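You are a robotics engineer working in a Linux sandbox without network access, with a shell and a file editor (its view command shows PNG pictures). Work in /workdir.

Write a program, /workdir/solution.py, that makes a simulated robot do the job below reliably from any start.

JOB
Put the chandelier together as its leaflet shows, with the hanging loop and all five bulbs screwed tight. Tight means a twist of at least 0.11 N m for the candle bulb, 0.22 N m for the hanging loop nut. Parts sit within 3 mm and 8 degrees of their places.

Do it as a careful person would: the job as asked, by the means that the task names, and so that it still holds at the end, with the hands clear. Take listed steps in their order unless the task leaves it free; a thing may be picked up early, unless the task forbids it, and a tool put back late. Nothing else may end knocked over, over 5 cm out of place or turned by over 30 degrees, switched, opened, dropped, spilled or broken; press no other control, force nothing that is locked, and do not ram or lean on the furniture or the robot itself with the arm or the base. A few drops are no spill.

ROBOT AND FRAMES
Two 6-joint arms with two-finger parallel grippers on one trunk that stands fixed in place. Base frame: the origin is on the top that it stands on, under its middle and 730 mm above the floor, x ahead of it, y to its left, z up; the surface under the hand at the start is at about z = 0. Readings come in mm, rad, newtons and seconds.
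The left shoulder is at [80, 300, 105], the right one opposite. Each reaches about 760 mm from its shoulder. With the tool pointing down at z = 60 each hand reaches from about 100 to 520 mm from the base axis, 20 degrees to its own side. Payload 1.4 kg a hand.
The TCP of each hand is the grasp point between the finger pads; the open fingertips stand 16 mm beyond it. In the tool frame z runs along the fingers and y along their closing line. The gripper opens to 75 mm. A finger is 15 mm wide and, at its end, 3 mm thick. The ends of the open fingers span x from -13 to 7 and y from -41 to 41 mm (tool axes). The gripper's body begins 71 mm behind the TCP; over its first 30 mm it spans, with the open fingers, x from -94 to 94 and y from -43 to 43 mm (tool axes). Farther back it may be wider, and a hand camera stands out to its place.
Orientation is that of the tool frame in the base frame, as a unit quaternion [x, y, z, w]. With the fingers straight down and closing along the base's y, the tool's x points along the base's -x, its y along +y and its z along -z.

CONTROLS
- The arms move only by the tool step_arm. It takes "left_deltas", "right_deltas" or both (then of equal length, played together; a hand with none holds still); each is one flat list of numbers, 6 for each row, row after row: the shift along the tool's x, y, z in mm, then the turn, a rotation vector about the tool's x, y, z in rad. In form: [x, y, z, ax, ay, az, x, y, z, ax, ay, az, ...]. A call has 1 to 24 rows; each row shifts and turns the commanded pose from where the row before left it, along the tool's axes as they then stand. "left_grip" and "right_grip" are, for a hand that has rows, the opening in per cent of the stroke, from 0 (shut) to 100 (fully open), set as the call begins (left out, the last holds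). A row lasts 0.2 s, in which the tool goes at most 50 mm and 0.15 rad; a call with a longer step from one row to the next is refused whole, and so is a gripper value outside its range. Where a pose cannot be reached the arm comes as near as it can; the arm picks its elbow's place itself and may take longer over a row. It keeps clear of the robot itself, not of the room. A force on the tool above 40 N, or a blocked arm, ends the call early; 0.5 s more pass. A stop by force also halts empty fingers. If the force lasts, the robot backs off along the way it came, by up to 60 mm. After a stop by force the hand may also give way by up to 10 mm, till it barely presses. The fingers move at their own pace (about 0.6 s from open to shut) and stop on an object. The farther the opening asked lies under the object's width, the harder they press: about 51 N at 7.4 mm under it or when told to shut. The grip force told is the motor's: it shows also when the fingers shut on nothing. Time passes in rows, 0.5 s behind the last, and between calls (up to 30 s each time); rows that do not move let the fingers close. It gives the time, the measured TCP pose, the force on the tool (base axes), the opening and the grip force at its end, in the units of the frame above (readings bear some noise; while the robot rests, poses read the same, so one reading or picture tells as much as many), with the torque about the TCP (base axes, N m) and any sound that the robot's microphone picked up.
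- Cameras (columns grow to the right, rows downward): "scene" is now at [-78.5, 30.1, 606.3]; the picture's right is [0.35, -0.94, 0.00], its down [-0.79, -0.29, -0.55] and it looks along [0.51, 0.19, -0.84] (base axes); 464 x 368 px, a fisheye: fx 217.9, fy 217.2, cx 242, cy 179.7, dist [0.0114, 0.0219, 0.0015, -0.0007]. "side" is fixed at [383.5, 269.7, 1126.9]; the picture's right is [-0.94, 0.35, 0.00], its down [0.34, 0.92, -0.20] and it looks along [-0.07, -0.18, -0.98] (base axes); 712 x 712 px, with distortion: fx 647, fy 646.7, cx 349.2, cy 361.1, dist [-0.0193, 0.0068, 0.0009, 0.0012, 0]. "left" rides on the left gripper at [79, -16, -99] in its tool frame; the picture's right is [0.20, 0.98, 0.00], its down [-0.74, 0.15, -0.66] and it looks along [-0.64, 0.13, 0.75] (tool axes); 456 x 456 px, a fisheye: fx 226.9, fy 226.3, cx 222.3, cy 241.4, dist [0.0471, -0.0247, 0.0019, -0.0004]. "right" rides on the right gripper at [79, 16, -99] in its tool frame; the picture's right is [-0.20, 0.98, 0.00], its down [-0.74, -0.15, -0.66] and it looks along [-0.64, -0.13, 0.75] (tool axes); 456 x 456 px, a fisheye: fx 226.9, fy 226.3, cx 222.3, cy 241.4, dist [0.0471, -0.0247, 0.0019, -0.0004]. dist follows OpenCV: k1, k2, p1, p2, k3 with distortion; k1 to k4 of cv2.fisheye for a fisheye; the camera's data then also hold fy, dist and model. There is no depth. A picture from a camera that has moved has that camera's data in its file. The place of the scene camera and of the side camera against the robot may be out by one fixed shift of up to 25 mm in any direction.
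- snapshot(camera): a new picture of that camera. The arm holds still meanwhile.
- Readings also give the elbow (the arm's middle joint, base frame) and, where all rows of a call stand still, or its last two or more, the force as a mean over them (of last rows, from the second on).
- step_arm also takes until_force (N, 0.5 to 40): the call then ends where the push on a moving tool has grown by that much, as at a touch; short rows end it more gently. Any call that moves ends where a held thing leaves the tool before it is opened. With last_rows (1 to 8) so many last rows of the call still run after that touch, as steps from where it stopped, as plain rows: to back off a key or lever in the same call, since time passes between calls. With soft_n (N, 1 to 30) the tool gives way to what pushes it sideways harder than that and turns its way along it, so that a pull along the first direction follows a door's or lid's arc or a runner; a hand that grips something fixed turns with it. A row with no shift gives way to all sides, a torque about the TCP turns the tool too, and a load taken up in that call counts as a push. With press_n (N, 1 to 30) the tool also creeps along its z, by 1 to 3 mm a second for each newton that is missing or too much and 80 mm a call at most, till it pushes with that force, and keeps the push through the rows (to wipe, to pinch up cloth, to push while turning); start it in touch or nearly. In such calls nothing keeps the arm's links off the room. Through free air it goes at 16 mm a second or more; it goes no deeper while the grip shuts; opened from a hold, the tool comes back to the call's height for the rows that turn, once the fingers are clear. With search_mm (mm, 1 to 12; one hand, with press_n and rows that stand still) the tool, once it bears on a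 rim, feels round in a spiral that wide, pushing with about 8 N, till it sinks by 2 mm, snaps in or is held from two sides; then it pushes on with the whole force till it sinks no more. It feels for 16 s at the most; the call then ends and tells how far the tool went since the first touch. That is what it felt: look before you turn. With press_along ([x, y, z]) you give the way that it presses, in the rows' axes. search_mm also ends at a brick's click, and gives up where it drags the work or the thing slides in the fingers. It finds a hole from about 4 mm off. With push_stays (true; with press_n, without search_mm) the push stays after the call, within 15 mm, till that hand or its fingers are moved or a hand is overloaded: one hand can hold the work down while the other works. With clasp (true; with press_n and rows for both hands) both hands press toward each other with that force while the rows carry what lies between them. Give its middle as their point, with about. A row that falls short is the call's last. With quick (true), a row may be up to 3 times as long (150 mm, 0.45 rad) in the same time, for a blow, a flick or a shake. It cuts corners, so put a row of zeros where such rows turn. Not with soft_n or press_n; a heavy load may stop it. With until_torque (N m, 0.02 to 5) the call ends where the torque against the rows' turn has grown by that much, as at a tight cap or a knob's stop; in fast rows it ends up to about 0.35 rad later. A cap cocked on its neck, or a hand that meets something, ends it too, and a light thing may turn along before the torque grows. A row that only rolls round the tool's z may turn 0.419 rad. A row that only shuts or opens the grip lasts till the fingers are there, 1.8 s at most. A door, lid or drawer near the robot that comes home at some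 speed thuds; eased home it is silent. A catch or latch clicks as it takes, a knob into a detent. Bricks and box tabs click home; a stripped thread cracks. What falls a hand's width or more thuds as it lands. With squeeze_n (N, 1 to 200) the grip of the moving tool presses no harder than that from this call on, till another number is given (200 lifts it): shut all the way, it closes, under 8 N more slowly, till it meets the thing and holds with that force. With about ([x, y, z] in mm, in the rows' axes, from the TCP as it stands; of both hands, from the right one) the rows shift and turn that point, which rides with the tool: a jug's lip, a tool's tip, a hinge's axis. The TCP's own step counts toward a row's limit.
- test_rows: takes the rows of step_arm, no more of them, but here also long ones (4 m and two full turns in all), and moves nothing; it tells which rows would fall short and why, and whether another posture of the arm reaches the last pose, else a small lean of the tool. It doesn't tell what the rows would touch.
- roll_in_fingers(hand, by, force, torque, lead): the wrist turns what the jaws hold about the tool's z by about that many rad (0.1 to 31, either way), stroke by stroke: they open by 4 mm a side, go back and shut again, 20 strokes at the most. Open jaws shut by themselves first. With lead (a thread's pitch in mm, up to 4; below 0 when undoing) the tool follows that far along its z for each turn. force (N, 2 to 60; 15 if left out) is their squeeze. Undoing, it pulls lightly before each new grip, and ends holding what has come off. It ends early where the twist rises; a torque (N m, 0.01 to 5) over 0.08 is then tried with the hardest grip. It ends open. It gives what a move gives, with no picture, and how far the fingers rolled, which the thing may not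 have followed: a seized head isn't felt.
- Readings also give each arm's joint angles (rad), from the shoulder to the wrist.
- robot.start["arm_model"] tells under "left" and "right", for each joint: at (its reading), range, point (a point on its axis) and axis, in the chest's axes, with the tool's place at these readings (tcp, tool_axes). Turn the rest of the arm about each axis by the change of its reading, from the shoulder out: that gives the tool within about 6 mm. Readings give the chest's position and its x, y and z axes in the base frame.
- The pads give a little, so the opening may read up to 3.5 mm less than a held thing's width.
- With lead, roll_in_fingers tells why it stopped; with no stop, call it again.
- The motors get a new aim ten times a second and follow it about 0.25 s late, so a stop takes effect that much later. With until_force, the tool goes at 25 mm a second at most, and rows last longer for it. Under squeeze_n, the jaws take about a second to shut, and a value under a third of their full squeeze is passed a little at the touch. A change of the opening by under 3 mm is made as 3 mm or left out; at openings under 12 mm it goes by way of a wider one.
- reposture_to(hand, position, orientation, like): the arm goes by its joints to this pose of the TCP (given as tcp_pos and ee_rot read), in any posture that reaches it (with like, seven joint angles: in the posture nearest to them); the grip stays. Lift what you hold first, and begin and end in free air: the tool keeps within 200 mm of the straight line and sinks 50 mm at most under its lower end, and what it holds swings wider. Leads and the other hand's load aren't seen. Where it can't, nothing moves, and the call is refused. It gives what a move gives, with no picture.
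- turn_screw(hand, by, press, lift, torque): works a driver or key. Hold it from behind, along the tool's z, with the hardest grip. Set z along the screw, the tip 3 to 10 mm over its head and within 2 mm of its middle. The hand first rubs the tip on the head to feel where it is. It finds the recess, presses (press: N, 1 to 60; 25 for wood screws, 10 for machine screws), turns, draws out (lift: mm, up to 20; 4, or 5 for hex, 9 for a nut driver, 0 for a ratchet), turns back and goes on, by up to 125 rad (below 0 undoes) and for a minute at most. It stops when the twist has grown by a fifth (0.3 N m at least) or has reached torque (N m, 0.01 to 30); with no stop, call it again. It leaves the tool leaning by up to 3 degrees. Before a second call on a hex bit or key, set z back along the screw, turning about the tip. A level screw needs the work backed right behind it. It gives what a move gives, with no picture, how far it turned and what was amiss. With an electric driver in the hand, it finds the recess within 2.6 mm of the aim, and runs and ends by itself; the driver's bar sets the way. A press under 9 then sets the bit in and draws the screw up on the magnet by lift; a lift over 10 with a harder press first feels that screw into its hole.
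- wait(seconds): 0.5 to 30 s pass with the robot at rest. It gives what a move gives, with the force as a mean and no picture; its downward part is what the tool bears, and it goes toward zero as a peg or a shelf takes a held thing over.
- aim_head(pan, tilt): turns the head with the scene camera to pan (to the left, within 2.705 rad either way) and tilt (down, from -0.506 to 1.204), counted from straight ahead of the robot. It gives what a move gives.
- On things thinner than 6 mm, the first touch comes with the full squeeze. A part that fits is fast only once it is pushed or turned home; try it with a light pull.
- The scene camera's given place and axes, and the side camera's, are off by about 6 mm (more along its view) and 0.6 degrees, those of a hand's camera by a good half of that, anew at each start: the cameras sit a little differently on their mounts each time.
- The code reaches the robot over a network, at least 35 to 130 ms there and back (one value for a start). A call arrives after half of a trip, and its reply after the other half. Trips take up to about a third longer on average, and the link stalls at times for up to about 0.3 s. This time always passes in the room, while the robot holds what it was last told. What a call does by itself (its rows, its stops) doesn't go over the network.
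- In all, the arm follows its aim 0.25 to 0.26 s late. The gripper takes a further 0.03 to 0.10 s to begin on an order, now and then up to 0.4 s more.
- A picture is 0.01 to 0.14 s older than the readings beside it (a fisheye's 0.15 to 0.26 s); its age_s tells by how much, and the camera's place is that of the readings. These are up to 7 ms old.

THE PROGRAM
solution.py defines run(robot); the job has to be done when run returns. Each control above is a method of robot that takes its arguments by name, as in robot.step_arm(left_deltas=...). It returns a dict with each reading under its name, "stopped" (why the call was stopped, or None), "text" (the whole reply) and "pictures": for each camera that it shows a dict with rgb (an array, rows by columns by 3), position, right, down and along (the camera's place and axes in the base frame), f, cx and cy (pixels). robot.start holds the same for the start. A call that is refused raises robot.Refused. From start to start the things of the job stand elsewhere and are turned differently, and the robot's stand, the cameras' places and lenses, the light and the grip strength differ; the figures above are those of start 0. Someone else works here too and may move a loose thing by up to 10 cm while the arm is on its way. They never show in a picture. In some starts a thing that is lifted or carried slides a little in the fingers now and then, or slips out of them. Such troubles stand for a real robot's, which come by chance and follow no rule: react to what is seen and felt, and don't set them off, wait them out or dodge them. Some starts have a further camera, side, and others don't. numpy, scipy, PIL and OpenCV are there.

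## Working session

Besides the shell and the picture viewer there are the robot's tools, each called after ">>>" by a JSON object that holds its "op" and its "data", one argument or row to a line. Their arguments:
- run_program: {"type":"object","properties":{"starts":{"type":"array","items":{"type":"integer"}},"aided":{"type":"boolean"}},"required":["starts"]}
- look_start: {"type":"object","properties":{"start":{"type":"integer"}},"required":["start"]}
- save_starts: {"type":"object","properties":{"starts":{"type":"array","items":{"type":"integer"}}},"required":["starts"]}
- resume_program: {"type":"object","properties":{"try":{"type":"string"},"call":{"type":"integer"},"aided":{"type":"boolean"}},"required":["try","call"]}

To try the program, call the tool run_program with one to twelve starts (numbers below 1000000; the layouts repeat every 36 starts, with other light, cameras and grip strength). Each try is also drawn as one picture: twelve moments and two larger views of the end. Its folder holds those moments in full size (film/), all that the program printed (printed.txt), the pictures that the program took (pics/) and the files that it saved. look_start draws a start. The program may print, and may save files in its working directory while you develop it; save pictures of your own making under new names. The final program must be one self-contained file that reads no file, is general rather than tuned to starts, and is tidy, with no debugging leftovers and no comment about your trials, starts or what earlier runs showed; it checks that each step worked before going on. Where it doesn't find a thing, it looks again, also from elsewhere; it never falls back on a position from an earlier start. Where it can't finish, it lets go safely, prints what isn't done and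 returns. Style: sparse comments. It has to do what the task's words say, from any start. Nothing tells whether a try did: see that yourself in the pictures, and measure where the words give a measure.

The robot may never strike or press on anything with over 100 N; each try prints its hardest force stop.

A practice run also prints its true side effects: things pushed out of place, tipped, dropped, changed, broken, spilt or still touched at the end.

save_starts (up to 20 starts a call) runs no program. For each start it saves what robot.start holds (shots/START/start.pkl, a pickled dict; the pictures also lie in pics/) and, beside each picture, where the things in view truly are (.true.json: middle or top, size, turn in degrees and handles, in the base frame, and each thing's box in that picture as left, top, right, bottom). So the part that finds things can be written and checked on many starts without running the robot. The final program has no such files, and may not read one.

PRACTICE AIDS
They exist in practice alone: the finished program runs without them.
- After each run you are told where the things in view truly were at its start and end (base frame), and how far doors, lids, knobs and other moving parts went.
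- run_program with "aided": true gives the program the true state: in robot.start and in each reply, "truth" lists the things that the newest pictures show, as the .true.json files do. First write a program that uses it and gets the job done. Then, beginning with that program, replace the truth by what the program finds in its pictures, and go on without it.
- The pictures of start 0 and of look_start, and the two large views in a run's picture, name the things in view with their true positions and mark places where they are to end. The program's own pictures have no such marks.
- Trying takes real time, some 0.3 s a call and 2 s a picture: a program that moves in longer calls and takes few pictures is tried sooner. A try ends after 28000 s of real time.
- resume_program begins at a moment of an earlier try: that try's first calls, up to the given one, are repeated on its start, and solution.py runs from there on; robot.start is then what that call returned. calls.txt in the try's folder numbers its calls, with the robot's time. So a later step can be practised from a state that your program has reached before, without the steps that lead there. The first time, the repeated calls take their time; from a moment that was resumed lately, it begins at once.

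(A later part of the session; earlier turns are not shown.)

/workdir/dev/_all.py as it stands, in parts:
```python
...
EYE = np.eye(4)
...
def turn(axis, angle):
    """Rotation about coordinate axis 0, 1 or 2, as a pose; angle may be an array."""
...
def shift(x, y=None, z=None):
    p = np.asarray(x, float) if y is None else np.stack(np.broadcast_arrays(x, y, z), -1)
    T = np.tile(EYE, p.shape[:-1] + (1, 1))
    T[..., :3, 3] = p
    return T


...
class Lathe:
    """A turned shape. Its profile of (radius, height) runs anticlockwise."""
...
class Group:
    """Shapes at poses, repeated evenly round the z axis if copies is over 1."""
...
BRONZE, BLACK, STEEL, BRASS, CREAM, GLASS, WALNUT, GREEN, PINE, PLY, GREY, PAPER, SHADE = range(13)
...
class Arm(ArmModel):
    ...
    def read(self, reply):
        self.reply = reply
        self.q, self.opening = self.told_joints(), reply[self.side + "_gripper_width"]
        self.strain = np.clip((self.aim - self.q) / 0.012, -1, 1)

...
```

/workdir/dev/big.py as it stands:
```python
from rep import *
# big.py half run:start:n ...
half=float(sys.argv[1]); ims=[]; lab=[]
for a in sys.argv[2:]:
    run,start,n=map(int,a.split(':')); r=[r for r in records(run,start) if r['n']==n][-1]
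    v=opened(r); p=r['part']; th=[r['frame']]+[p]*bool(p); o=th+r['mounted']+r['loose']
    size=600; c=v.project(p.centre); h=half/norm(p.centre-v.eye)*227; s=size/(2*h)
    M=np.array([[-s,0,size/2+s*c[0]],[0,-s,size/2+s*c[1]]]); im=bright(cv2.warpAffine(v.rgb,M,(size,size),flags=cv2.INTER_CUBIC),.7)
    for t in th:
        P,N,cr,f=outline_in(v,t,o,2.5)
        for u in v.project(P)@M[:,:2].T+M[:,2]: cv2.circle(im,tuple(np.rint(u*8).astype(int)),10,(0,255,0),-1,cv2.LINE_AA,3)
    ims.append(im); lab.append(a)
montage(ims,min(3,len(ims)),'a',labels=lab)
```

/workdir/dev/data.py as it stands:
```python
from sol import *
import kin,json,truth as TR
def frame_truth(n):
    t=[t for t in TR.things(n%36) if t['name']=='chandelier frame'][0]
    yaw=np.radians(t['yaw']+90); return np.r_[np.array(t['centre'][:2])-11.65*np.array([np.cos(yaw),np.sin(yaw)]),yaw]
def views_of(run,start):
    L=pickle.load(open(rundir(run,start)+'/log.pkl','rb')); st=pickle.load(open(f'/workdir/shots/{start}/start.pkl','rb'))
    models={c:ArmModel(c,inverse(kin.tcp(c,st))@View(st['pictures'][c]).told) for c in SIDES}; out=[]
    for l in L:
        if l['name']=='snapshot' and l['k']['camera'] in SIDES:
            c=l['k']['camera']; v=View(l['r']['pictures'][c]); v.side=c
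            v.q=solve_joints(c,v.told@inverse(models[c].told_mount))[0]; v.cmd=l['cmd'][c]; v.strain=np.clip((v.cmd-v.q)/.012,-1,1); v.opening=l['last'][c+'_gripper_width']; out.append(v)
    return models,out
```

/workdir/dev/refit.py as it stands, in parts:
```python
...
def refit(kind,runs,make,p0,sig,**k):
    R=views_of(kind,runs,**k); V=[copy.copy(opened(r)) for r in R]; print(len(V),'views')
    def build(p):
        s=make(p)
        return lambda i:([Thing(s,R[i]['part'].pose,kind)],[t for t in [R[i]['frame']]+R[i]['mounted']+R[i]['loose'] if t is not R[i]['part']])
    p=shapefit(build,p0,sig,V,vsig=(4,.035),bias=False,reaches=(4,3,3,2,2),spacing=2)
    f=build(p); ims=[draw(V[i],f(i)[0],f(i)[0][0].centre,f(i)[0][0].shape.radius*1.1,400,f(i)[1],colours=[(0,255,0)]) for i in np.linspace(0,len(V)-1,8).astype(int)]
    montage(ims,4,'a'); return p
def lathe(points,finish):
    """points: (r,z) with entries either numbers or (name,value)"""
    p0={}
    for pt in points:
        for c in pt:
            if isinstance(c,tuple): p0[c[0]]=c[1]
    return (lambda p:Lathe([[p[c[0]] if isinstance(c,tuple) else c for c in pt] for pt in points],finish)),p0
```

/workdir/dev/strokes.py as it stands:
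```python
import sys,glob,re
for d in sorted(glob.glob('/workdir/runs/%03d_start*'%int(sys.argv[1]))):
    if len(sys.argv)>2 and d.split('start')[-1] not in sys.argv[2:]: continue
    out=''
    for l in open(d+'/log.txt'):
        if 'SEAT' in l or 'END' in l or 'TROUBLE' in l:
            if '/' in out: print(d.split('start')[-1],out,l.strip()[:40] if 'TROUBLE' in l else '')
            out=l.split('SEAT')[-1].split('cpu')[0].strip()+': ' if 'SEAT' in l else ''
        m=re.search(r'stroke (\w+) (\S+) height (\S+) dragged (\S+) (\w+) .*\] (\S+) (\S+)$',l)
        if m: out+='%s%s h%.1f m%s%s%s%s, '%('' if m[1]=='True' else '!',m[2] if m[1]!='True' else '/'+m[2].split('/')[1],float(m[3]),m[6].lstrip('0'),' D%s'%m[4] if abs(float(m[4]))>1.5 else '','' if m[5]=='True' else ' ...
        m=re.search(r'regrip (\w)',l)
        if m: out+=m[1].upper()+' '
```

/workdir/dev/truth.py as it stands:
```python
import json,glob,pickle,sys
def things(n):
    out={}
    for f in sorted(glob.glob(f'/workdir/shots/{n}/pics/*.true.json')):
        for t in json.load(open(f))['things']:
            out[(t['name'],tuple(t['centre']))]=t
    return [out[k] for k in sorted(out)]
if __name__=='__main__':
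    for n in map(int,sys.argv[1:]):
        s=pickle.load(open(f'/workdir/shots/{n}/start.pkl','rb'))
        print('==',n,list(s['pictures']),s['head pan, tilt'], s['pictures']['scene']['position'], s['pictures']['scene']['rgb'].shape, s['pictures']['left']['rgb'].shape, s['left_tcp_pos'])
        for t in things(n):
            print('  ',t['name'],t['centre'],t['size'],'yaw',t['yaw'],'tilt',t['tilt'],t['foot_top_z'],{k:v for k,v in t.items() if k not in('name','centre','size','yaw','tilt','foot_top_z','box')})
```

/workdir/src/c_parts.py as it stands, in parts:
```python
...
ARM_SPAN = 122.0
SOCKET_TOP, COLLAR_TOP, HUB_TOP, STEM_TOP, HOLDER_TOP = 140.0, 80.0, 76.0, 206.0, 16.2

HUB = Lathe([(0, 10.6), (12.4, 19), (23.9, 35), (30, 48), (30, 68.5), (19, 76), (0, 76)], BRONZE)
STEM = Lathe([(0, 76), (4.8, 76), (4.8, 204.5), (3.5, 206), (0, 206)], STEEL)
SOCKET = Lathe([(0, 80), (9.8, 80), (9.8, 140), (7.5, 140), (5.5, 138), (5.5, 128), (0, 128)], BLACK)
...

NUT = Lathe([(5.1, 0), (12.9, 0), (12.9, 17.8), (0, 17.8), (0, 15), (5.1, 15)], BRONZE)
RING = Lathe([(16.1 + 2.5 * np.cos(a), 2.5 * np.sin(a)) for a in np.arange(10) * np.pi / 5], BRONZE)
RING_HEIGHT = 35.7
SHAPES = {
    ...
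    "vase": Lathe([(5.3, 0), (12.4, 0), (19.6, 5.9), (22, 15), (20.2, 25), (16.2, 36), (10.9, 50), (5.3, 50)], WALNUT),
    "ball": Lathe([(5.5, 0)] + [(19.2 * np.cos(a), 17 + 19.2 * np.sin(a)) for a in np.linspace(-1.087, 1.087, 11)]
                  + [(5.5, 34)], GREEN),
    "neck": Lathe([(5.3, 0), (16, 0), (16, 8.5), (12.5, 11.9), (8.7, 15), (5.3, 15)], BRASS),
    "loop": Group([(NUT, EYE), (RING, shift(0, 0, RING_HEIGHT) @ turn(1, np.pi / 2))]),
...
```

```bash
cd /workdir && grep -n "SEAT 4" -A 45 runs/021_start17/log.txt | cut -c1-190
```

```text
87:[235 328s] checkpoint SEAT 4 loop cpu 62
88-[240 336s] inspect loop 0.35 [-0.21  0.68 -1.81  0.02 -0.03  0.01] 105.87
89-[240 336s] PICK loop right 4.32 direct 0 [ 153.97 -153.82    8.77] 67.50
90-[242 344s] take 14 [-0.05 -0.16  0.18  0.01 -0.02 -0.02]
91-[244 346s] take 0 [ 0.11  0.    0.89 -0.   -0.01  0.  ]
92-[246 348s] grasp error [-0.91  1.95 -0.79  0.01 -0.    0.01]
93-[248 349s] grasp error [ 0.04  0.93  0.66  0.   -0.   -0.  ]
94-[249 350s] width 25.70 25.80
95-[251 352s] in hand [ 1.57 -0.58  0.44 -0.01  0.   -0.01]
96-[251 352s] put on 0.12 release 12.00
97-[254 362s] watch 170.00
98-[256 362s] retry part (0.30 111) (0.45 112)
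99-[256 362s] enter [ -2.66   5.51 -13.6 ] [110.76   4.95] [368.6   94.35   0.01]
100-[258 364s] retry part (0.26 131) (0.51 142)
101-[259 364s] retry part (0.14 116) (0.45 112)
102-[259 364s] enter [-1.02 -2.91 -6.38] [-80.2  -23.29] [368.6   94.36   0.01]
103-[262 367s] enter [ 4.2   0.44 -0.54] [-2.2   2.59] [368.61  94.42   0.01]
104-[265 369s] enter [ 0.49  1.02 -1.5 ] [-4.02 -4.52] [368.63  94.43   0.01]
105-[268 370s] enter [ 0.03 -0.1  -2.73] [-7.78 -0.18] [368.64  94.44   0.01]
106-[271 373s] enter [-2.41 -1.21 -1.02] [-12.5   16.68] [368.41  94.54   0.01]
107-[274 376s] enter [-2.36 -1.17 -0.74] [-8.08  6.91] [368.61  94.54   0.01]
108-[277 378s] enter [1.75 0.16 1.89] [ 5.55 -7.93] [368.62  94.54   0.01]
109-[280 385s] stroke True 96/96 height 12.91 dragged 0.19 True [1.24 0.37] [369.19  94.71   0.01] 0.10 25.40
110-[280 385s] regrip right [125.  70. 115.]
111-[284 393s] grasp error [-3.22 -0.78 -5.41 -0.01 -0.    0.01]
112-[286 394s] grasp error [-1.06 -0.79 -4.   -0.02 -0.01 -0.  ]
113-[288 396s] grasp error [ 0.05 -0.24 -3.46 -0.01 -0.01 -0.01]
114-[290 397s] retry 0 (0.37 369) (0.72 364) (0.41 230) (0.41 231)
115-[290 397s] grasp error [ 0.15 -0.37 -3.54 -0.02  0.   -0.01]
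116-[292 401s] width 20.10
117-[294 406s] stroke True 128/128 height 12.24 dragged -4.65 False [ 0.43 -0.08] [379.69  94.61   0.09] 0.07 5.00
118-[294 406s] regrip right [120.  65. 105.]
119-[295 409s] TEXT right hand out of reach, approached as far as the arm can: row 1 (row 1: the arm can't take that pose from this posture; short by 0.0 mm and 0.052 rad)
120-[298 415s] grasp error [ 6.35 -1.8   5.94  0.   -0.01  0.02]
121-[300 416s] retry 0 (0.18 387) (0.75 394) (0.12 246) (0.46 262)
122-[300 416s] grasp error [ 1.59 -0.32 -1.56 -0.01  0.01  0.02]
123-[302 418s] retry 0 (0.28 426) (0.78 417) (0.14 263) (0.46 252)
124-[302 418s] grasp error [-0.46  0.66 -3.12 -0.01  0.03  0.02]
125-[304 420s] grasp error [ 0.77  0.3  -2.42 -0.01  0.02  0.02]
126-[306 423s] width 25.70
127-[308 428s] stroke True 120/119 height 11.58 dragged 0.21 False [-0.26 -0.43] [378.57  92.15   0.11] 0.12 25.40
128-[308 428s] regrip right [125.  70. 105.]
129-[311 436s] grasp error [ 0.25 -0.98 -1.18 -0.   -0.    0.  ]
130-[313 437s] grasp error [-0.03  0.51  0.05  0.01 -0.    0.  ]
131-[314 440s] width 35.60
132-[315 442s] STOPPED step_arm stopped in row 9 (right hand): the held thing left the tool; the commanded pose is now the measured one
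```

```bash
cd /workdir && python3 dev/big.py 55 21:17:256 21:17:262 21:17:271 21:17:277 21:17:280 21:17:290
```

```text
(no output)
```

View /workdir/view/a.png

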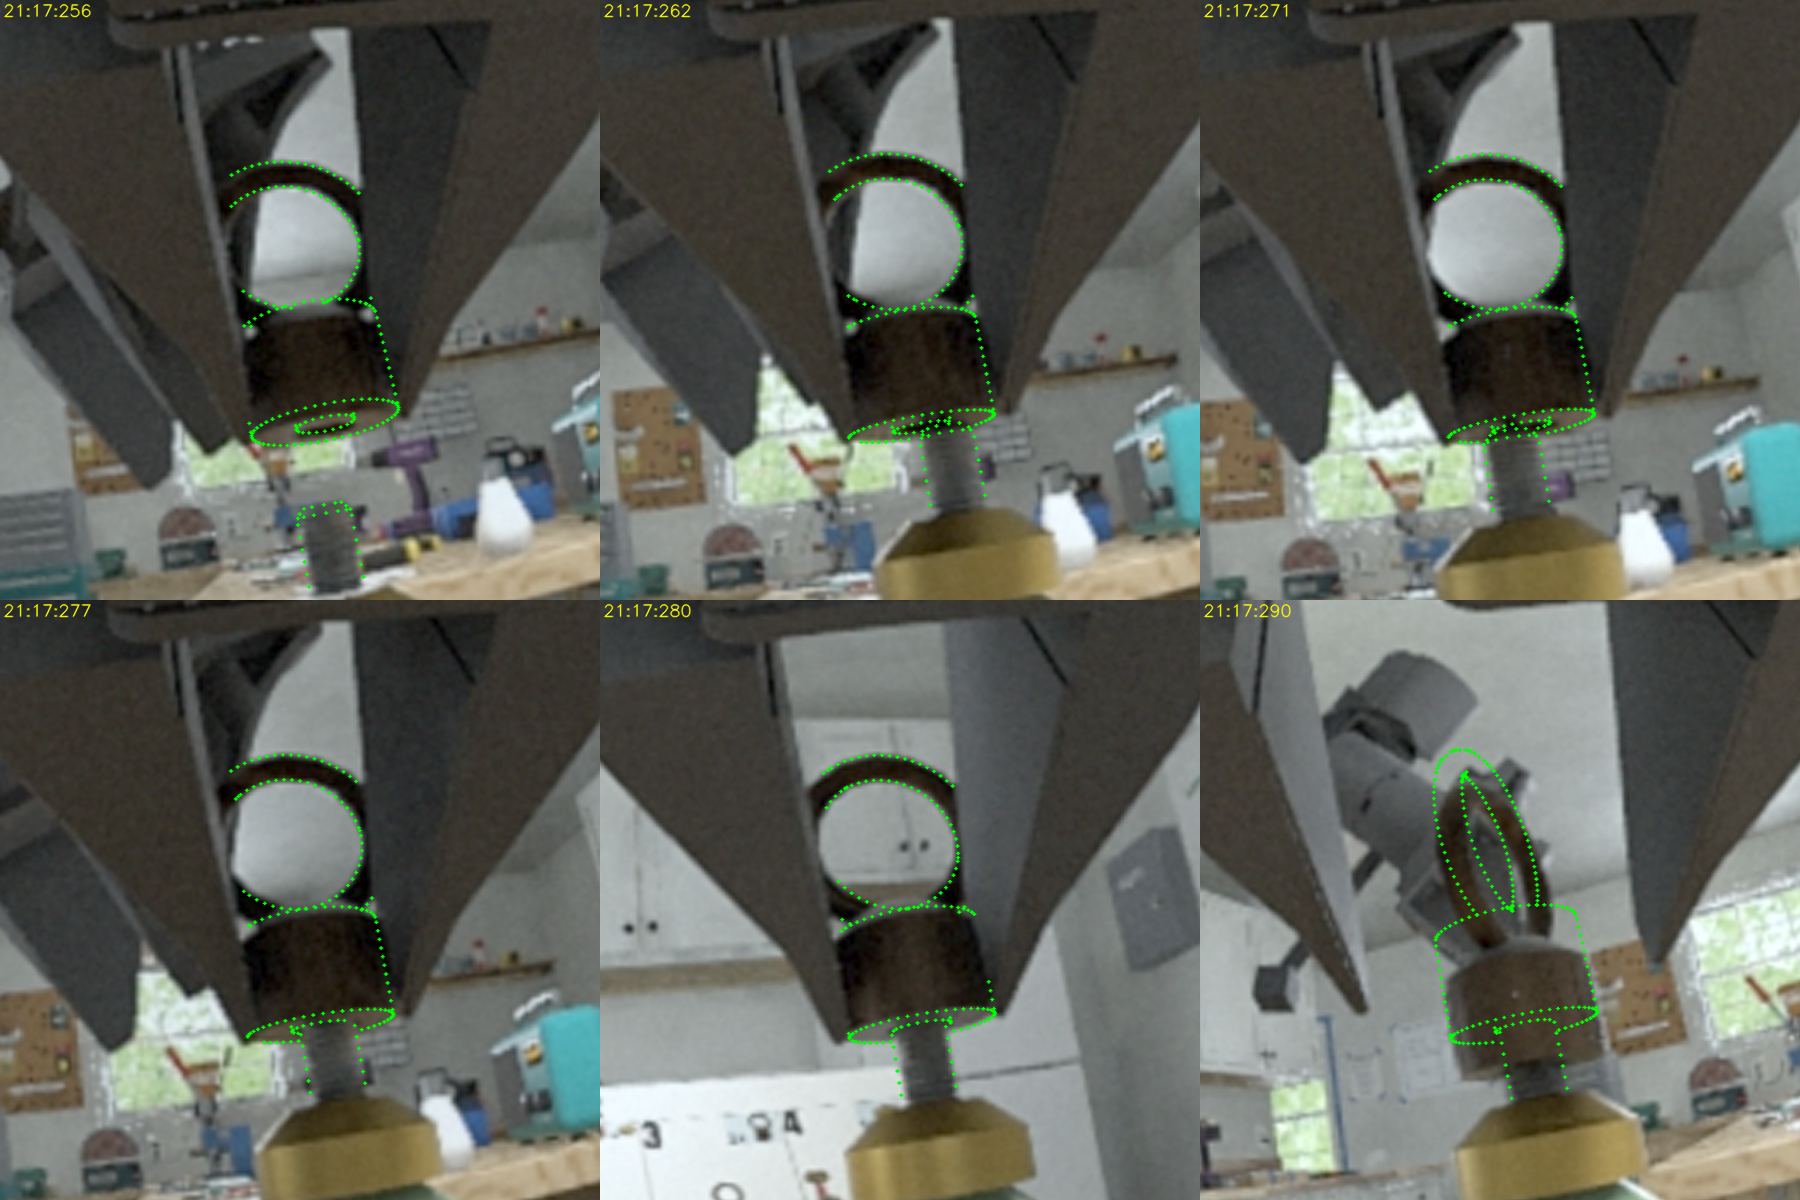

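```bash
cd /workdir && python3 dev/strokes.py 21 14 16 18 19 21 22 | cut -c1-1500; cat dev/refit.py | head -70; cat dev/t47.py
```

```text
14 4 loop: /105 h5.5 m.14, R /119 h4.3 m.09, R /124 h3.6 m.12, R /124 h3.3 m.08?, R /115 h2.7 m.10, R /124 h2.0 m.13, R /124 h1.5 m.09 D4.26?, R /78 h1.3 m.19, /23 h1.2 m.15, R /19 h1.1 m.10, /19 h1.0 m.16, /19 h1.0 m.13, /19 h1.0 m.16, /19 h0.8 m.18, /19 h0.6 m.14, R !6/19 h0.8 m-0.13 w36, /7 h0.6 m.14 w36, /19 h0.6 m.15 w36, /19 h0.5 m.13 w36, R /19 h0.4 m.11, /19 h0.2 m.20?, /19 h0.1 m.15, /19 h0.0 m.13, L /19 h0.3 m.09, /19 h0.2 m.10, /19 h0.1 m.15, /19 h-0.1 m.16, /19 h-0.1 m.12, /19 h-0.2 m.15, /18 h-0.2 m.07, L /19 h-0.3 m.14?, /19 h-0.4 m.16, /19 h-0.5 m.14, /19 h-0.5 m.28, /19 h-0.7 m.59, /19 h-0.8 m.80 D6.13,  
16 /110 h8.4 m.08?, R /23 h7.3 m.09, R /101 h6.0 m.15, R /128 h4.4 m.09, R /124 h3.3 m.14 w28, L /133 h2.4 m.09, L /124 h2.0 m.09 D4.37, L /101 h1.8 m.09, L /138 h1.1 m.07, L /19 h1.0 m.19, /19 h0.9 m.20, /19 h0.9 m.17, /19 h0.8 m.17, /19 h0.7 m.17, /19 h0.6 m.17, L /19 h0.4 m.11, /19 h0.3 m.11?, /19 h0.3 m.15?, /19 h0.3 m.16, /19 h0.2 m.19, L /19 h0.4 m.20, /19 h0.3 m.17, /19 h0.2 m.18, /19 h0.1 m.19, /19 h-0.1 m.15, /19 h-0.1 m.13, L !5/19 h-0.2 m-0.13 w35, /7 h-0.3 m.06 w35, /19 h-0.4 m.17 w35, /19 h-0.4 m.13 w35, /19 h-0.4 m.15 w35, /19 h-0.5 m.18 w35, /19 h-0.6 m.14 w35, L /19 h-0.6 m.16, /19 h-0.7 m.23, /19 h-0.8 m.36, /19 h-0.8 m.44, /19 h-0.9 m.60, /19 h-1.0 m.64 D1.60, L !3/19 h-0.9 m-0.01, !1/7 h-1.0 m.00,  
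18 4 loop: /101 h8.6 m.12?, R /64 h7.4 m.15, R /124 h5.0 m.12 w36, R /119 h4.3 m.10, R /124 h3.2 m.10, R !24/124 h3.1 m.13 w29, /101 h2.7 m.09 w28, R /110 h2.2 m.12 D-1.62, R /64 h1.9 m.15 D4.01, R /115 h1.3 m.13, R /41 h1.4 m.12, /46 h1.2 m.09, /19 h1.1 m.14, /18 h0.8 m.11, R /19 h0.7 m.08 w36, /19 h0.7 m.14 w36, /19 h0.6 m.16 w36, /19 h0.7 m.11 w36, /19 h0.5 m.16 w36, /19 h0.5 m.10 w36, R /19 h0.4 m.13, /19 h0.3 m.17, /19 h0.3 m.15, /19 h0.3 m.15, /19 h0.2 m.15, /19 h0.1 m.13, R /19 h-0.1 m.15?, /19 h-0.1 m.14?, /19 h-0.1 m.11?, /19 h-0.2 m.15?, /18 h-0.4 m.10?, L /19 h-0.4 m.16?, /19 h-0.4 m.15?, /19 h-0.4 m.14, /19 h-0.5 m.24, /19 h-0.6 m.57, /19 h-0.5 m.32, /18 h-0.6 m.25, L /19 h-0.9 m.63 w35, /19 h-1.1 m.53 D3.71 w35,  
19 4 loop: /32 h8.4 m.13, R /119 h6.6 m.13, R /124 h4.8 m.13, R /124 h3.9 m.15 w36, R /119 h3.1 m.13, R /124 h2.4 m.12, R /28 h2.4 m.13 w36, R /105 h2.2 m.09?, R /110 h1.4 m.13, R /62 h1.3 m.12, /19 h1.2 m.15, /19 h1.0 m.17, /19 h0.9 m.11, R /19 h0.8 m.13?, /19 h0.7 m.14, /19 h0.5 m.13?, /19 h0.6 m.19, !6/19 h0.5 m-0.13, R /7 h0.7 m.10, /19 h0.6 m.16, /19 h0.5 m.15, /19 h0.3 m.15, /19 h0.2 m.21, /19 h0.1 m.09, R /19 h0.1 m.17, /19 h-0.1 m.14, /19 h-0.2 m.16, /19 h-0.2 m.13, /18 h-0.3 m.12, R /19 h0.0 m.11 D5.13,  
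21 4 loop: /92 h9.6 m.10?, L /115 h8.9 m.11?, L /128 h8.1 m.09?, L /133 h7.2 m.08?, L !32/119 h6.9 m-0.16?, /87 h6.3 m.11?, L /133 h5.7 m.07?, L /124 h5.3 m.12?, L /110 h4.7 m.10?, L /133 h4.0 m.08?, L /14 h3.0 m.10?, /50 h2.8 m.20?, L /128 h1.6 m.10?, L /27 h1.2 m.16?, /19 h1.3 m.15?, /26 h1.3 m.21?, /20 h1.3 m.18?, /19 h1.2 m.19?, /18 h1.0 m.13?, L /19 h0.0 m.14? w36, /19 h-0.4 m.39 w36, /19 h-0.8 m.22, /19 h-0.7 m.18, /19 h-0.9 m.31?, /19 h-0.6 m.33, L /19 h-0.9 m.52?, /19 h-0.9 m.44?, L /19 h-1.1 m.73 D9.38?,  
22 15 bulb: /64 h7.6 m.17, R /73 h7.2 m.15, R /23 h6.8 m.15, R /23 h6.8 m.16, R /23 h6.5 m.17, R /78 h6.2 m.14, R /73 h5.6 m.21, R /73 h5.1 m.19, R /23 h4.9 m.14, R /23 h4.9 m.16, R /73 h4.3 m.16, R /69 h3.9 m.19, R /69 h3.4 m.16, R /69 h2.8 m.17, R /69 h2.4 m.12, R /69 h1.8 m.18, R /69 h1.2 m.11, R /19 h1.1 m.16, /19 h1.1 m.17, /19 h0.8 m.18, R /19 h0.7 m.16, /19 h0.7 m.16, /19 h0.6 m.23, R /19 h0.5 m.32, !5/19 h0.4 m.16, !0/7 h0.4 m.27,  
22 16 bulb: /96 h7.7 m.06 D3.83, L /138 h6.7 m.12, L /138 h5.7 m.10, L /138 h4.7 m.06, L /138 h3.9 m.09, L /133 h2.9 m.07, L /133 h1.9 m.13, L /87 h1.4 m.09, /27 h1.2 m.13, /19 h1.0 m.08, L /19 h0.9 m.15, /19 h1.0 m.22, !17/19 h0.9 m.17, !0/7 h0.9 m.18,  
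from shapefit import *
import copy
def views_of(kind,runs,most=40,far=200):
    out=[]
    for run,start in runs:
        last=None
        for r in records(run,start):
            p=r['part']
            if p and p.kind==kind and norm(p.centre-r['view'].eye)<far and r['sup']['part'][0]>.2 and r['sup']['part'][1]>30:
                key=(r['view'].side,tuple((r['view'].state[0]*12).round()))
                if key in [o[0] for o in out]: continue
                out.append((key,r))
    out=[o[1] for o in out]; idx=np.linspace(0,len(out)-1,min(most,len(out))).astype(int); return [out[i] for i in idx]
def refit(kind,runs,make,p0,sig,**k):
    R=views_of(kind,runs,**k); V=[copy.copy(opened(r)) for r in R]; print(len(V),'views')
    def build(p):
        s=make(p)
        return lambda i:([Thing(s,R[i]['part'].pose,kind)],[t for t in [R[i]['frame']]+R[i]['mounted']+R[i]['loose'] if t is not R[i]['part']])
    p=shapefit(build,p0,sig,V,vsig=(4,.035),bias=False,reaches=(4,3,3,2,2),spacing=2)
    f=build(p); ims=[draw(V[i],f(i)[0],f(i)[0][0].centre,f(i)[0][0].shape.radius*1.1,400,f(i)[1],colours=[(0,255,0)]) for i in np.linspace(0,len(V)-1,8).astype(int)]
    montage(ims,4,'a'); return p
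def lathe(points,finish):
    """points: (r,z) with entries either numbers or (name,value)"""
    p0={}
    for pt in points:
        for c in pt:
            if isinstance(c,tuple): p0[c[0]]=c[1]
    return (lambda p:Lathe([[p[c[0]] if isinstance(c,tuple) else c for c in pt] for pt in points],finish)),p0
from refit import *
k=sys.argv[1]
if k=='foot':
    make,p0=lathe([(5.3,0),(('r0',26.5),0),(27,('z0',2)),(27,('z1',8.9)),(('r2',18.4),('z2',13)),(('r3',8.1),16),(5.3,16)],BRASS); refit('foot',[(20,3),(20,5)],make,p0,{'*':1.})
if k=='cup':
    make,p0=lathe([(10.8,0),(('r0',13.7),0),(('r1',20),('z1',2.3)),(26,('z2',4.7)),(26,('z3',14)),(25,('z3',14)),(25,5.3),(14,2.7),(10.8,2.7)],BRASS); refit('cup',[(20,7),(20,8)],make,p0,{'*':1.})
if k=='sleeve':
    make,p0=lathe([(('ri',10.8),0),(('r',12.5),0),(('r',12.5),56),(('ri',10.8),56)],CREAM); refit('sleeve',[(20,7),(20,8)],make,p0,{'*':1.})
if k=='bulb':
    pts=[(0,11),(('r0',8.9),11),(('r1',10.9),15),(('r2',14.7),24),(('r3',16.9),34),(17.5,44),(('r5',16.3),54),(('r6',14.1),64),(('r7',10.1),74),(('r8',5.3),83),(('r9',1.7),('top',87.2)),(0,('top',87.2))]
    m,p0=lathe(pts,GLASS); m2,p2=lathe([(0,('b',0)),(('s0',3.2),('b',0)),(('s1',5.1),('c',1.8)),(('s1',5.1),11),(0,11)],STEEL); p0.update(p2)
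    refit('bulb',[(20,7),(20,8)],lambda p:Group([(m2(p),EYE),(m(p),EYE)]),p0,{'*':1.},most=60)
import shutil; shutil.copy('/workdir/view/a.png',f'/workdir/view/{k}.png')
```

```bash
cd /workdir && cat src/d_vision.py; cat dev/rep.py
```

```text
# ---------------------------------------------------------------- pictures and edges

LENS_RADIUS = 256
LINEAR = ((np.arange(256) / 255) ** 2.2).astype(np.float32)
RANDOM = np.random.default_rng(0)

# Per finish: mean and spread of warmth, tint and lightness, relative to the wood of the work top.
COLOURS = np.float32([
    [-0.6, -0.11, -2.6, 0.45, 0.09, 0.6], [-1.2, -0.04, -2.6, 0.3, 0.06, 0.55], [-0.85, -0.01, -0.5, 0.25, 0.04, 0.7],
    [0.85, 0.23, -1.1, 0.38, 0.1, 0.8], [-0.57, 0.05, 0.1, 0.15, 0.035, 1.05], [-0.88, 0.02, 1.1, 0.1, 0.025, 0.6],
    [0.4, -0.15, -1.3, 0.22, 0.045, 0.6], [-0.8, 0.42, -0.1, 0.15, 0.07, 0.75], [-0.19, 0.03, 0.5, 0.14, 0.03, 0.75],
    [0, 0, -0.1, 0.15, 0.03, 0.7], [-1.33, 0, -1.7, 0.2, 0.04, 0.6], [-0.95, 0.01, 1.2, 0.22, 0.04, 0.6],
    [-0.3, 0, -2.8, 0.5, 0.15, 0.7]])
COMMON = np.float32([1, 1, 0.3, 1, 1, 1, 1, 1, 1, 8, 1, 0.01])
USUAL_WOOD = np.float32([1.0, 0.01, -2.0])


def hues(linear):
    return np.log(linear + np.float32(0.003)) @ np.float32([[1, -0.6, 0], [0.12, 1, 1], [-1, -0.4, 0]])


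def misfit_of(colour, finish, shade=1.0):
    """Squared distance of colours from a finish, in units of its spread; being too dark counts by shade."""
    gap = (colour - COLOURS[finish, ..., :3]) / COLOURS[finish, ..., 3:]
    return gap[..., 0] ** 2 + gap[..., 1] ** 2 + np.maximum(gap[..., 2], -shade * gap[..., 2]) ** 2


class View:
    """A fisheye picture and the pose of its camera (x right, y down, z ahead)."""

    def __init__(self, picture, pose=None):
        self.rgb = np.ascontiguousarray(picture["rgb"])
        self.focal = np.array([picture["f"], picture.get("fy", picture["f"])])
        self.middle = np.array([picture["cx"], picture["cy"]])
        self.bend = np.r_[1, picture.get("dist", [0] * 4)[:4]][::-1]
        u, _, v = np.linalg.svd(np.stack([picture[k] for k in ("right", "down", "along")], 1))
        self.told = shift(picture["position"])
        self.told[:3, :3] = u @ v
        self.pose = self.told if pose is None else pose
        self.blockers, self.wood = [], USUAL_WOOD

    @property
    def eye(self):
        return self.pose[:3, 3]

    def project(self, points):
        p = (points - self.eye) @ self.pose[:3, :3]
        r = np.hypot(p[..., 0], p[..., 1]) + 1e-9
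        theta = np.minimum(np.arctan2(r, p[..., 2]), 1.6)
        return self.middle + self.focal * p[..., :2] * (theta * np.polyval(self.bend, theta ** 2) / r)[..., None]

    def rays(self, pixels):
        p = (np.asarray(pixels, float) - self.middle) / self.focal
        r = norm(p, axis=-1)
        theta = r
        for _ in range(8):
            theta = r / np.polyval(self.bend, theta ** 2)
        local = np.concatenate([unit(p) * np.sin(theta)[..., None], np.cos(theta)[..., None]], -1)
        return local @ self.pose[:3, :3].T

    def shows(self, pixels, margin=4):
        size = np.array(self.rgb.shape[1::-1])
        return ((pixels > margin) & (pixels < size - 1 - margin)).all(-1) & (
            norm(pixels - self.middle, axis=-1) < LENS_RADIUS - margin)

    def sees(self, points, others=()):
        seen = self.shows(self.project(points))
        for other in (*self.blockers, *others):
            if seen.any():
                seen[seen] = ~other.hides(points[seen], self.eye, -0.5)
        return seen

    def sample(self, pixels):
        """Linear light at these pixels."""
        flat = pixels.reshape(len(pixels), -1, 2).astype(np.float32)
        out = cv2.remap(cv2.LUT(self.rgb, LINEAR), flat, None, cv2.INTER_LINEAR, borderMode=cv2.BORDER_REPLICATE)
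        return out.reshape(pixels.shape[:-1] + (3,))

    def wood_colour(self):
        """The colour of the work top, if enough of it shows."""
        spots = np.mgrid[200:520:18, -300:380:18, 6:7].reshape(3, -1).T.astype(float)
        spots = spots[self.sees(spots) & (norm(spots - self.eye, axis=1) < 600)]
        if len(spots) < 100:
            return None
        colours = hues(self.sample(self.project(spots)))
        return np.median(colours[colours[:, 0] >= np.percentile(colours[:, 0], 20)], 0)

    @cached_property
    def chances(self):
        """For each finish, how likely each pixel is to show it (0 to 255)."""
        colour = hues(cv2.GaussianBlur(cv2.LUT(self.rgb, LINEAR), (0, 0), 0.8)) - self.wood
        odds = np.array([COMMON[f] / COLOURS[f, 3:].prod() * (1 + misfit_of(colour, f) / 10) ** -6.5
                         for f in range(SHADE)])
        return (255 * odds / (odds.sum(0) + 0.1)).astype(np.uint8)

    def chance(self, finishes):
        return self.chances[list(finishes)].sum(0, dtype=np.float32) / 255


def outline_in(view, thing, others=(), spacing=3.0):
    """The visible edges of thing in view, in world axes."""
    eye = view.eye
    step = max(spacing * norm(thing.centre - eye) / view.focal[0], 0.8)
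    p, n, crease, finish = thing.shape.outline(apply(inverse(thing.pose), eye), step)
    p, n = apply(thing.pose, p), n @ thing.pose[:3, :3].T
    keep = np.flatnonzero(view.sees(p, [o for o in others if o is not thing]))
    keep = keep[~thing.hides(p[keep], eye)]
    return p[keep], n[keep], crease[keep], finish[keep]


class Edges:
    """Edge strength across a thing's predicted outline, at offsets of up to reach pixels."""

    def __init__(self, view, thing, reach, others=(), spacing=3.0):
        self.view, self.thing = view, thing
        self.points, self.normals, self.crease, self.finish = outline_in(view, thing, others, spacing)
        self.scale = norm(self.points - view.eye, axis=1) / view.focal[0]
        reach = np.ceil(reach * 2) / 2
        self.offsets = np.arange(-reach, reach + 0.1, 0.5)
        self.count = len(self.points)
        if not self.count:
            self.strength = self.places = np.zeros((0, len(self.offsets)))
            return
        base = view.project(self.points)
        across = view.project(self.points + self.normals * self.scale[:, None]) - base
        lengthwise = unit(across[:, ::-1] * [1, -1])
        steps = np.arange(-reach - 2.5, reach + 2.6, 0.5)
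        pixels = base[:, None] + steps[:, None] * across[:, None]
        light = view.sample(pixels[:, :, None] + np.array([-1, 0, 1])[:, None] * lengthwise[:, None, None]).mean(2)
        size = norm(light[:, 6:-2] - light[:, 2:-6], axis=-1)
        before, at, after = size[:, :-2], size[:, 1:-1], size[:, 2:]
        peak = (at >= before) & (at > after)
        self.places = self.offsets + np.clip(0.25 * (before - after) / (before - 2 * at + after - 1e-9), -0.3, 0.3)
        contrast = at / (0.004 + 0.22 * np.maximum(light[:, 3:-7], light[:, 7:-3]).mean(-1))
        colour = hues(light) - view.wood
        misfit = misfit_of(colour, self.finish[:, None], 0.4)
        shaded = np.isin(self.finish, (BRASS, WALNUT, GREEN, STEEL, GLASS, CREAM))
        misfit[shaded] = np.minimum(misfit[shaded], 3 + misfit_of(colour[shaded], SHADE, 0.4))
        inner, outer = misfit[:, 1:-9], misfit[:, 9:-1]
        likely = 1 / (1 + (inner / 12) ** 2) / (1 + np.clip(inner - outer, 0, 20) / 3)
        likely[self.crease] = 0.4
        self.strength = peak * contrast ** 2 / (1 + contrast ** 2) * likely * view.shows(pixels[:, 5:-5], 2)

    def rates(self, pivot):
        """Pixels of offset for a shift of the thing and a turn of it about pivot."""
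        return np.c_[self.normals, np.cross(self.points - pivot, self.normals)] / self.scale[:, None]

    def score(self, moved, blur):
        """Summed strength for each row of predicted offsets."""
        table = np.pad(self.strength, ((0, 0), (1, 1))).astype(np.float32)
        sharp = table.copy()
        for k in range(1, min(int(5 * blur), len(self.offsets))):
            fade = np.float32(np.exp(-0.5 * (k / 2 / blur) ** 2))
            np.maximum(table[:, k:], fade * sharp[:, :-k], out=table[:, k:])
            np.maximum(table[:, :-k], fade * sharp[:, k:], out=table[:, :-k])
        table[:, [0, -1]] = 0
        k = np.clip((moved - self.offsets[0]) * 2 + 1.5, 0, table.shape[1] - 1).astype(int)
        return table[np.arange(self.count), k].sum(-1)

    def match(self, moved, width):
        """For predicted offsets, the misfit of the likeliest edge and its weight."""
        misfit = self.places - moved[:, None]
        weight = self.strength / (1 + (misfit / width) ** 2) ** 2
        pick = np.arange(self.count), weight.argmax(1)
        return misfit[pick], weight[pick]


class Fit:
    """Fits unknowns with prior covariance cov to edges, from coarse to fine.

    terms_at(x, reach, spacing) gives pairs of Edges and their pixel rates per unknown.
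    """

    def __init__(self, terms_at, cov, reach, trust=1.0):
        self.prior, self.trust = np.linalg.inv(cov), trust
        self.x, self.info = np.zeros(len(cov)), self.prior
        while True:
            self.terms = [t for t in terms_at(self.x, reach, 3.0 if reach < 5 else 4.5) if t[0].count]
            starts = self.guesses(cov, reach) if reach > 3.5 and self.terms else [np.zeros(len(cov))]
            widths = np.geomspace(np.clip(reach / 3, 1.2, 2.5), 1.0, 6)
            _, step, self.info = max((self.descend(s, widths) for s in starts), key=lambda r: r[0])
            self.x = self.x + step
            if reach <= 2.5:
                break
            reach = 2.5 if reach < 8 else 4.0
            cov = np.linalg.inv(self.prior + (self.info - self.prior) / 500)
        self.weights = [edges.match(rates @ step, 1.0)[1] for edges, rates in self.terms]

    def guesses(self, cov, reach):
        steps = RANDOM.standard_normal((int(12 * reach ** 2), len(cov))) @ np.linalg.cholesky(cov).T
        steps[0] = 0
        score = sum(edges.score(steps @ rates.T, max(reach / 5, 1)) for edges, rates in self.terms)
        return [steps[0], *steps[np.argsort(-score)[:4]]]

    def descend(self, step, widths):
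        for width in widths:
            info, pull, total = self.prior.copy(), -self.prior @ self.x, 0
            for edges, rates in self.terms:
                moved = rates @ step
                misfit, weight = edges.match(moved, width)
                weighted = rates.T * weight * self.trust
                info += weighted @ rates
                pull += weighted @ (misfit + moved)
                total += weight.sum()
            step = np.linalg.solve(info, pull)
        return total - 0.5 * (self.x + step) @ self.prior @ (self.x + step), step, info

    def support(self, shape=None, view=None):
        """The share of the visible outline that lies on edges, and its number of points."""
        found = [w[~e.crease] for (e, _), w in zip(self.terms, self.weights)
                 if shape in (None, e.thing.shape) and view in (None, e.view)]
        found = np.concatenate(found + [[]])
        return found.sum() / max(len(found), 1), len(found)


from sol import *
import truth as TR
from data import frame_truth
NAMES={'brass drip cup':'cup','candle sleeve':'sleeve','brass column foot':'foot','wooden column vase':'vase','green column ball':'ball','brass column neck':'neck','candle bulb':'bulb'}
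def report(start,parts,tol=6):
    for t in TR.things(start%36):
        k=NAMES.get(t['name'])
        if k is None: continue
        c=[p for p in parts if p.kind==k]
        if not c: print('   MISSING',k); continue
        p=min(c,key=lambda p:norm(p.centre-t['centre'])); e=p.centre-t['centre']; tl=np.degrees(np.arccos(p.axis[2]))
        if norm(e)>tol or min(abs(tl-t['tilt']),abs(180-tl-t['tilt']) if k in('ball','sleeve') else 99)>4: print('   off',k,e.round(1),t['centre'],round(tl),t['tilt'])
    print('  counts',{k:n for k in COUNTS if (n:=sum(p.kind==k for p in parts))!=COUNTS[k]})
def last_ck(run,start):
    d=rundir(run,start); return undump(max(glob.glob(d+'/ck_*.pkl'),key=lambda f:int(f.split('_')[-1][:-4])))
if __name__=='__main__':
    for d in sorted(glob.glob(f'/workdir/runs/{int(sys.argv[1]):03d}_*')):
        s=int(d.split('start')[-1]); b=last_ck(sys.argv[1],s); print(s,b.est.x[72:75],frame_truth(s)); report(s,b.loose)
        print('  ',' '.join('%d:%s%.2f/%.2f'%(r['n'],r['view'].side[0],r['sup']['frame'][0],r['sup']['board'][0]) for r in records(sys.argv[1],s)))
        for c in SIDES: print('  ',c,(b.arms[c].errors[ZERO]*1000).round(),(b.arms[c].band*1000).round())
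```

```bash
cd /workdir && cat >> dev/t47.py <<'EOF'
EOF
python3 - <<'EOF'
s=open('/workdir/dev/t47.py').read()
s=s.replace("import shutil;","""R21=[(21,s) for s in (14,16,18,19,21)]
if k=='neck':
    make,p0=lathe([(5.3,0),(('r0',16),0),(16,('z0',1.5)),(16,('z1',8.5)),(('r2',12.5),('z2',11.9)),(('r3',8.7),15),(5.3,15)],BRASS); refit('neck',R21,make,p0,{'*':1.})
if k=='ball':
    def make(p): 
        a=np.arcsin(min(17/p['v'],1)); return Lathe([(5.5,0)]+[(p['r']*np.cos(t),17+p['v']*np.sin(t)) for t in np.linspace(-a,a,11)]+[(5.5,34)],GREEN)
    refit('ball',R21,make,dict(r=19.2,v=19.2),{'*':1.})
if k=='loop':
    def make(p):
        nut=Lathe([(5.1,0),(p['r0'],0),(p['r'],1.5),(p['r'],p['h']-2),(p['rt'],p['h']),(0,p['h']),(0,15),(5.1,15)],BRONZE)
        ring=Lathe([(p['R']+p['w']*np.cos(a),p['t']*np.sin(a)) for a in np.arange(10)*np.pi/5],BRONZE)
        return Group([(nut,EYE),(ring,shift(0,0,p['H'])@turn(1,np.pi/2))])
    refit('loop',R21+[(21,17)],make,dict(r0=12.9,r=12.9,h=17.8,rt=12.5,R=16.1,w=2.5,t=2.5,H=35.7),{'*':1.},most=70)
import shutil;""")
open('/workdir/dev/t47.py','w').write(s)
EOF
cd dev && for k in neck ball loop; do python3 t47.py $k 2>&1 | tail -3; done
```

```text
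reach 2 pts 6726 mean w 0.333 rms 0.224 bias 0.000
reach 2 pts 6728 mean w 0.333 rms 0.224 bias 0.000
r0=15.94, z0=1.53(±1.0), z1=8.92, r2=12.52(±0.7), z2=11.99(±0.7), r3=9.00
reach 2 pts 5451 mean w 0.358 rms 0.284 bias 0.000
reach 2 pts 5452 mean w 0.359 rms 0.284 bias 0.000
r=19.07, v=19.59
reach 2 pts 17788 mean w 0.434 rms 0.241 bias 0.000
reach 2 pts 17813 mean w 0.435 rms 0.240 bias 0.000
r0=12.91, r=13.26, h=17.20, rt=12.79, R=15.75, w=2.94, t=2.91, H=35.92
```

View /workdir/view/loop.png

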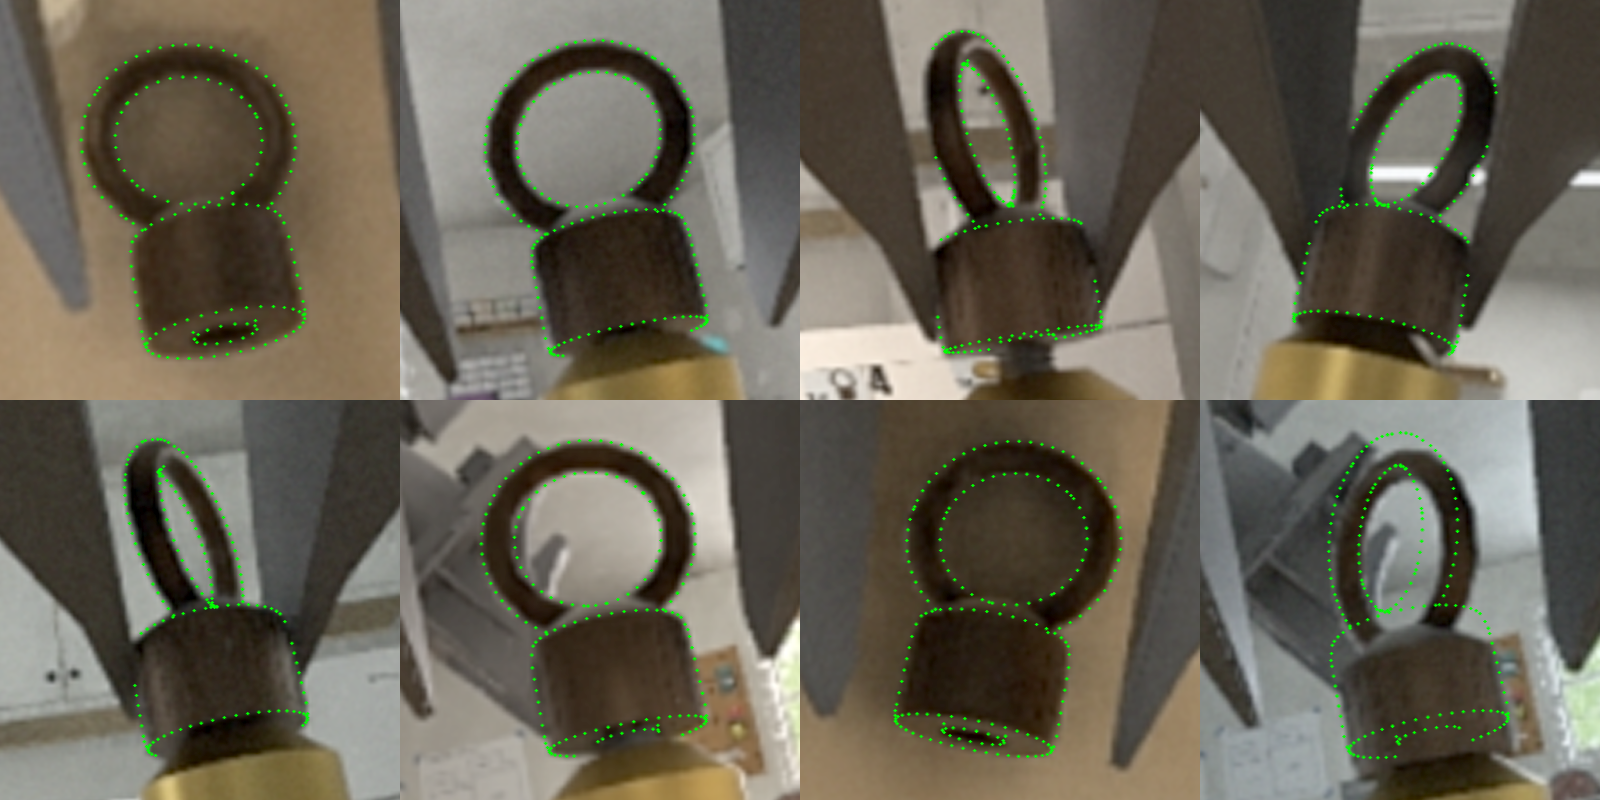

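```bash
cd /workdir && python3 - <<'EOF'
p='src/c_parts.py'; s=open(p).read()
s=s.replace("140.0, 80.0, 76.0, 206.0, 16.2","140.0, 80.0, 75.0, 206.0, 16.2")
s=s.replace("(30, 68.5), (19, 76), (0, 76)], BRONZE)","(30, 68.5), (20.4, 75), (0, 75)], BRONZE)")
s=s.replace("STEM = Lathe([(0, 76), (4.8, 76),","STEM = Lathe([(0, 75), (4.8, 75),")
s=s.replace("NUT = Lathe([(5.1, 0), (12.9, 0), (12.9, 17.8), (0, 17.8), (0, 15), (5.1, 15)], BRONZE)","NUT = Lathe([(5.1, 0), (13.1, 0), (13.1, 17.2), (0, 17.2), (0, 16), (5.1, 16)], BRONZE)")
s=s.replace("(16.1 + 2.5 * np.cos(a), 2.5 * np.sin(a))","(15.75 + 2.9 * np.cos(a), 2.9 * np.sin(a))").replace("RING_HEIGHT = 35.7","RING_HEIGHT = 35.9")
s=s.replace("[(19.2 * np.cos(a), 17 + 19.2 * np.sin(a)) for a in np.linspace(-1.087, 1.087, 11)]","[(19.1 * np.cos(a), 17 + 19.6 * np.sin(a)) for a in np.linspace(-1.05, 1.05, 11)]")
s=s.replace("(16, 8.5), (12.5, 11.9), (8.7, 15), (5.3, 15)","(16, 8.9), (9, 15), (5.3, 15)")
open(p,'w').write(s)
EOF
grep -n "SEAT 2" -A 22 runs/021_start20/log.txt | cut -c1-200; tail -20 runs/021_start20/printed.txt | cut -c1-160; tail -8 runs/021_start20/moves.txt | cut -c1-250
```

```text
44:[137 214s] checkpoint SEAT 2 ball cpu 40
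45-[142 225s] inspect ball 0.50 [ 1.87  2.03 -0.73 -0.03 -0.03  1.57] 2.74
46-[142 225s] PICK ball left 0.37 direct 0 [ 248.87 -269.12   28.2 ] 37.50
47-[146 238s] take 14 [-0.88 -1.2   0.82 -0.    0.05 -0.  ]
48-[148 240s] take 0 [-0.14 -0.    0.09 -0.   -0.   -0.  ]
49-[150 242s] grasp error [-1.72 -2.16  4.48 -0.01 -0.01 -0.  ]
50-[152 244s] grasp error [-0.   -0.03  1.24  0.01 -0.01  0.  ]
51-[153 246s] width 34.80 38.40
52-[155 248s] in hand [-1.96 -0.11  0.36  0.01 -0.   -0.  ]
53-[155 248s] put on 0.00 release 0.00
54-[155 248s] TROUBLE no free way
55-[155 248s] TROUBLE out of reach
56-[155 248s] FAILED 2 ball
57-[155 248s] free_hands out of reach
  File "solution.py", line 2401, in guarded
    try: f(robot)
         ~^^^^^^^
  File "solution.py", line 2408, in <lambda>
    guarded(robot,lambda r: work(fresh(r),only=[0,1,2,3,4] if s<22 else [[5,6,10,11,15,16],[7,8,12,13,17,18],[5,9,10,14,15,19],[6,9,11,14,16,19]][s-22],limit=80
                            ~~~~^^^^^^^^^^^^^^^^^^^^^^^^^^^^^^^^^^^^^^^^^^^^^^^^^^^^^^^^^^^^^^^^^^^^^^^^^^^^^^^^^^^^^^^^^^^^^^^^^^^^^^^^^^^^^^^^^^^^^^^^^^^^^^^^
  File "solution.py", line 2397, in work
    b.free_hands(); checkpoint(b,'END')
    ~~~~~~~~~~~~^^
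  File "solution.py", line 2233, in free_hands
    self.set_aside(arm)
    ~~~~~~~~~~~~~~^^^^^
  File "solution.py", line 2247, in set_aside
    self.slide(arm, shift(0, 0, 15) @ arm.tool, 10, False)
    ~~~~~~~~~~^^^^^^^^^^^^^^^^^^^^^^^^^^^^^^^^^^^^^^^^^^^^
  File "solution.py", line 1757, in slide
    line = arm.line(tool)
  File "solution.py", line 1273, in line
    raise Stuck("out of reach")
<run_path>.Stuck: out of reach
 139 r v42 F| q  0.17 -0.10  0.59 -0.73 -0.02 -0.09 | go  -632  -562  1037     7  -237  -274 | miss    27     8     2    12   -25   -27 | lag     7    17    17    20   -19   -17 | band  7  7 18 26 19 17 | mm [-4.4  3.2 -2.5] [0.3, -1.5, 1.3]
 141 r v42 F| q  0.04 -0.04  0.54 -0.72  0.10  0.40 | go  -161    44   -54     1   143   520 | miss    -4     7    -3     8     9     9 | lag    -6    14   -17    16    15    13 | band  7  7 18 25 19 17 | mm [-1.3  0.  -1. ] [-5.6, 1.2, -2.0]
 143 r v40 F| q -0.26 -0.50  0.11 -0.33 -0.01 -0.00 | go  -291  -463  -428   375  -112  -406 | miss    -7     8    -1    -3     4     8 | lag    -5   -12   -17    26   -20   -20 | band  7  6 18 25 18 16 | mm [ 1.7 -1.6 -0.7] [0.2, 1.4, -5.5]
 145 l v42 F| q -1.31  0.98 -0.90 -0.70  0.28  0.34 | go -1555  1471 -1008  -376   274   326 | miss     2    -9    30   -23    13    -6 | lag     8    40   -39    39    12    14 | band  8  7 19 26 18 11 | mm [ 3.2  1.4 -2.7] [-3.3, 11.4, -3.0]
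 147 l v15 F| q -1.30  1.00 -0.82 -0.78  0.24  0.35 | go    12    19    48   -50   -58    22 | miss     8    16    -3    10     6    -2 | lag     4    30    23   -34   -20    13 | band  8  8 22 28 17 12 | mm [ 4.7  4.4 -8.8] [-1.1, 3.0, 1.8]
 149 l v15 c| q -1.30  0.99 -0.76 -0.84  0.24  0.35 | go    -7   -20    65   -69    -7     2 | miss     5     1     8    -0    -6    -1 | lag   -13   -36    14   -30   -16    13 | band  8  7 22 30 18 12 | mm [ 1.3  2.3 -3.4] [4.7, -16.0, 1.4]
 151 l v12 c| q -1.29  0.98 -0.74 -0.85  0.22  0.35 | go     0    -8     0    -4   -13     0 | miss    -1    -3     9    -6     2    -0 | lag   -13   -32     3   -24   -20    13 | band  8  7 22 30 18 12 | mm [-0.2  0.4 -0.9] [3.1, -9.3, -0.1]
 154 l v15 F| q -1.29  1.01 -0.96 -0.66  0.22  0.35 | go     1    33  -230   197    -1    -1 | miss     5     2    -1     1    -0    -7 | lag     5    34   -22    29   -18    -6 | band  8  7 22 30 18 12 | mm [ 2.9  1.2 -1.2] [-4.7, 14.3, -3.3]
```

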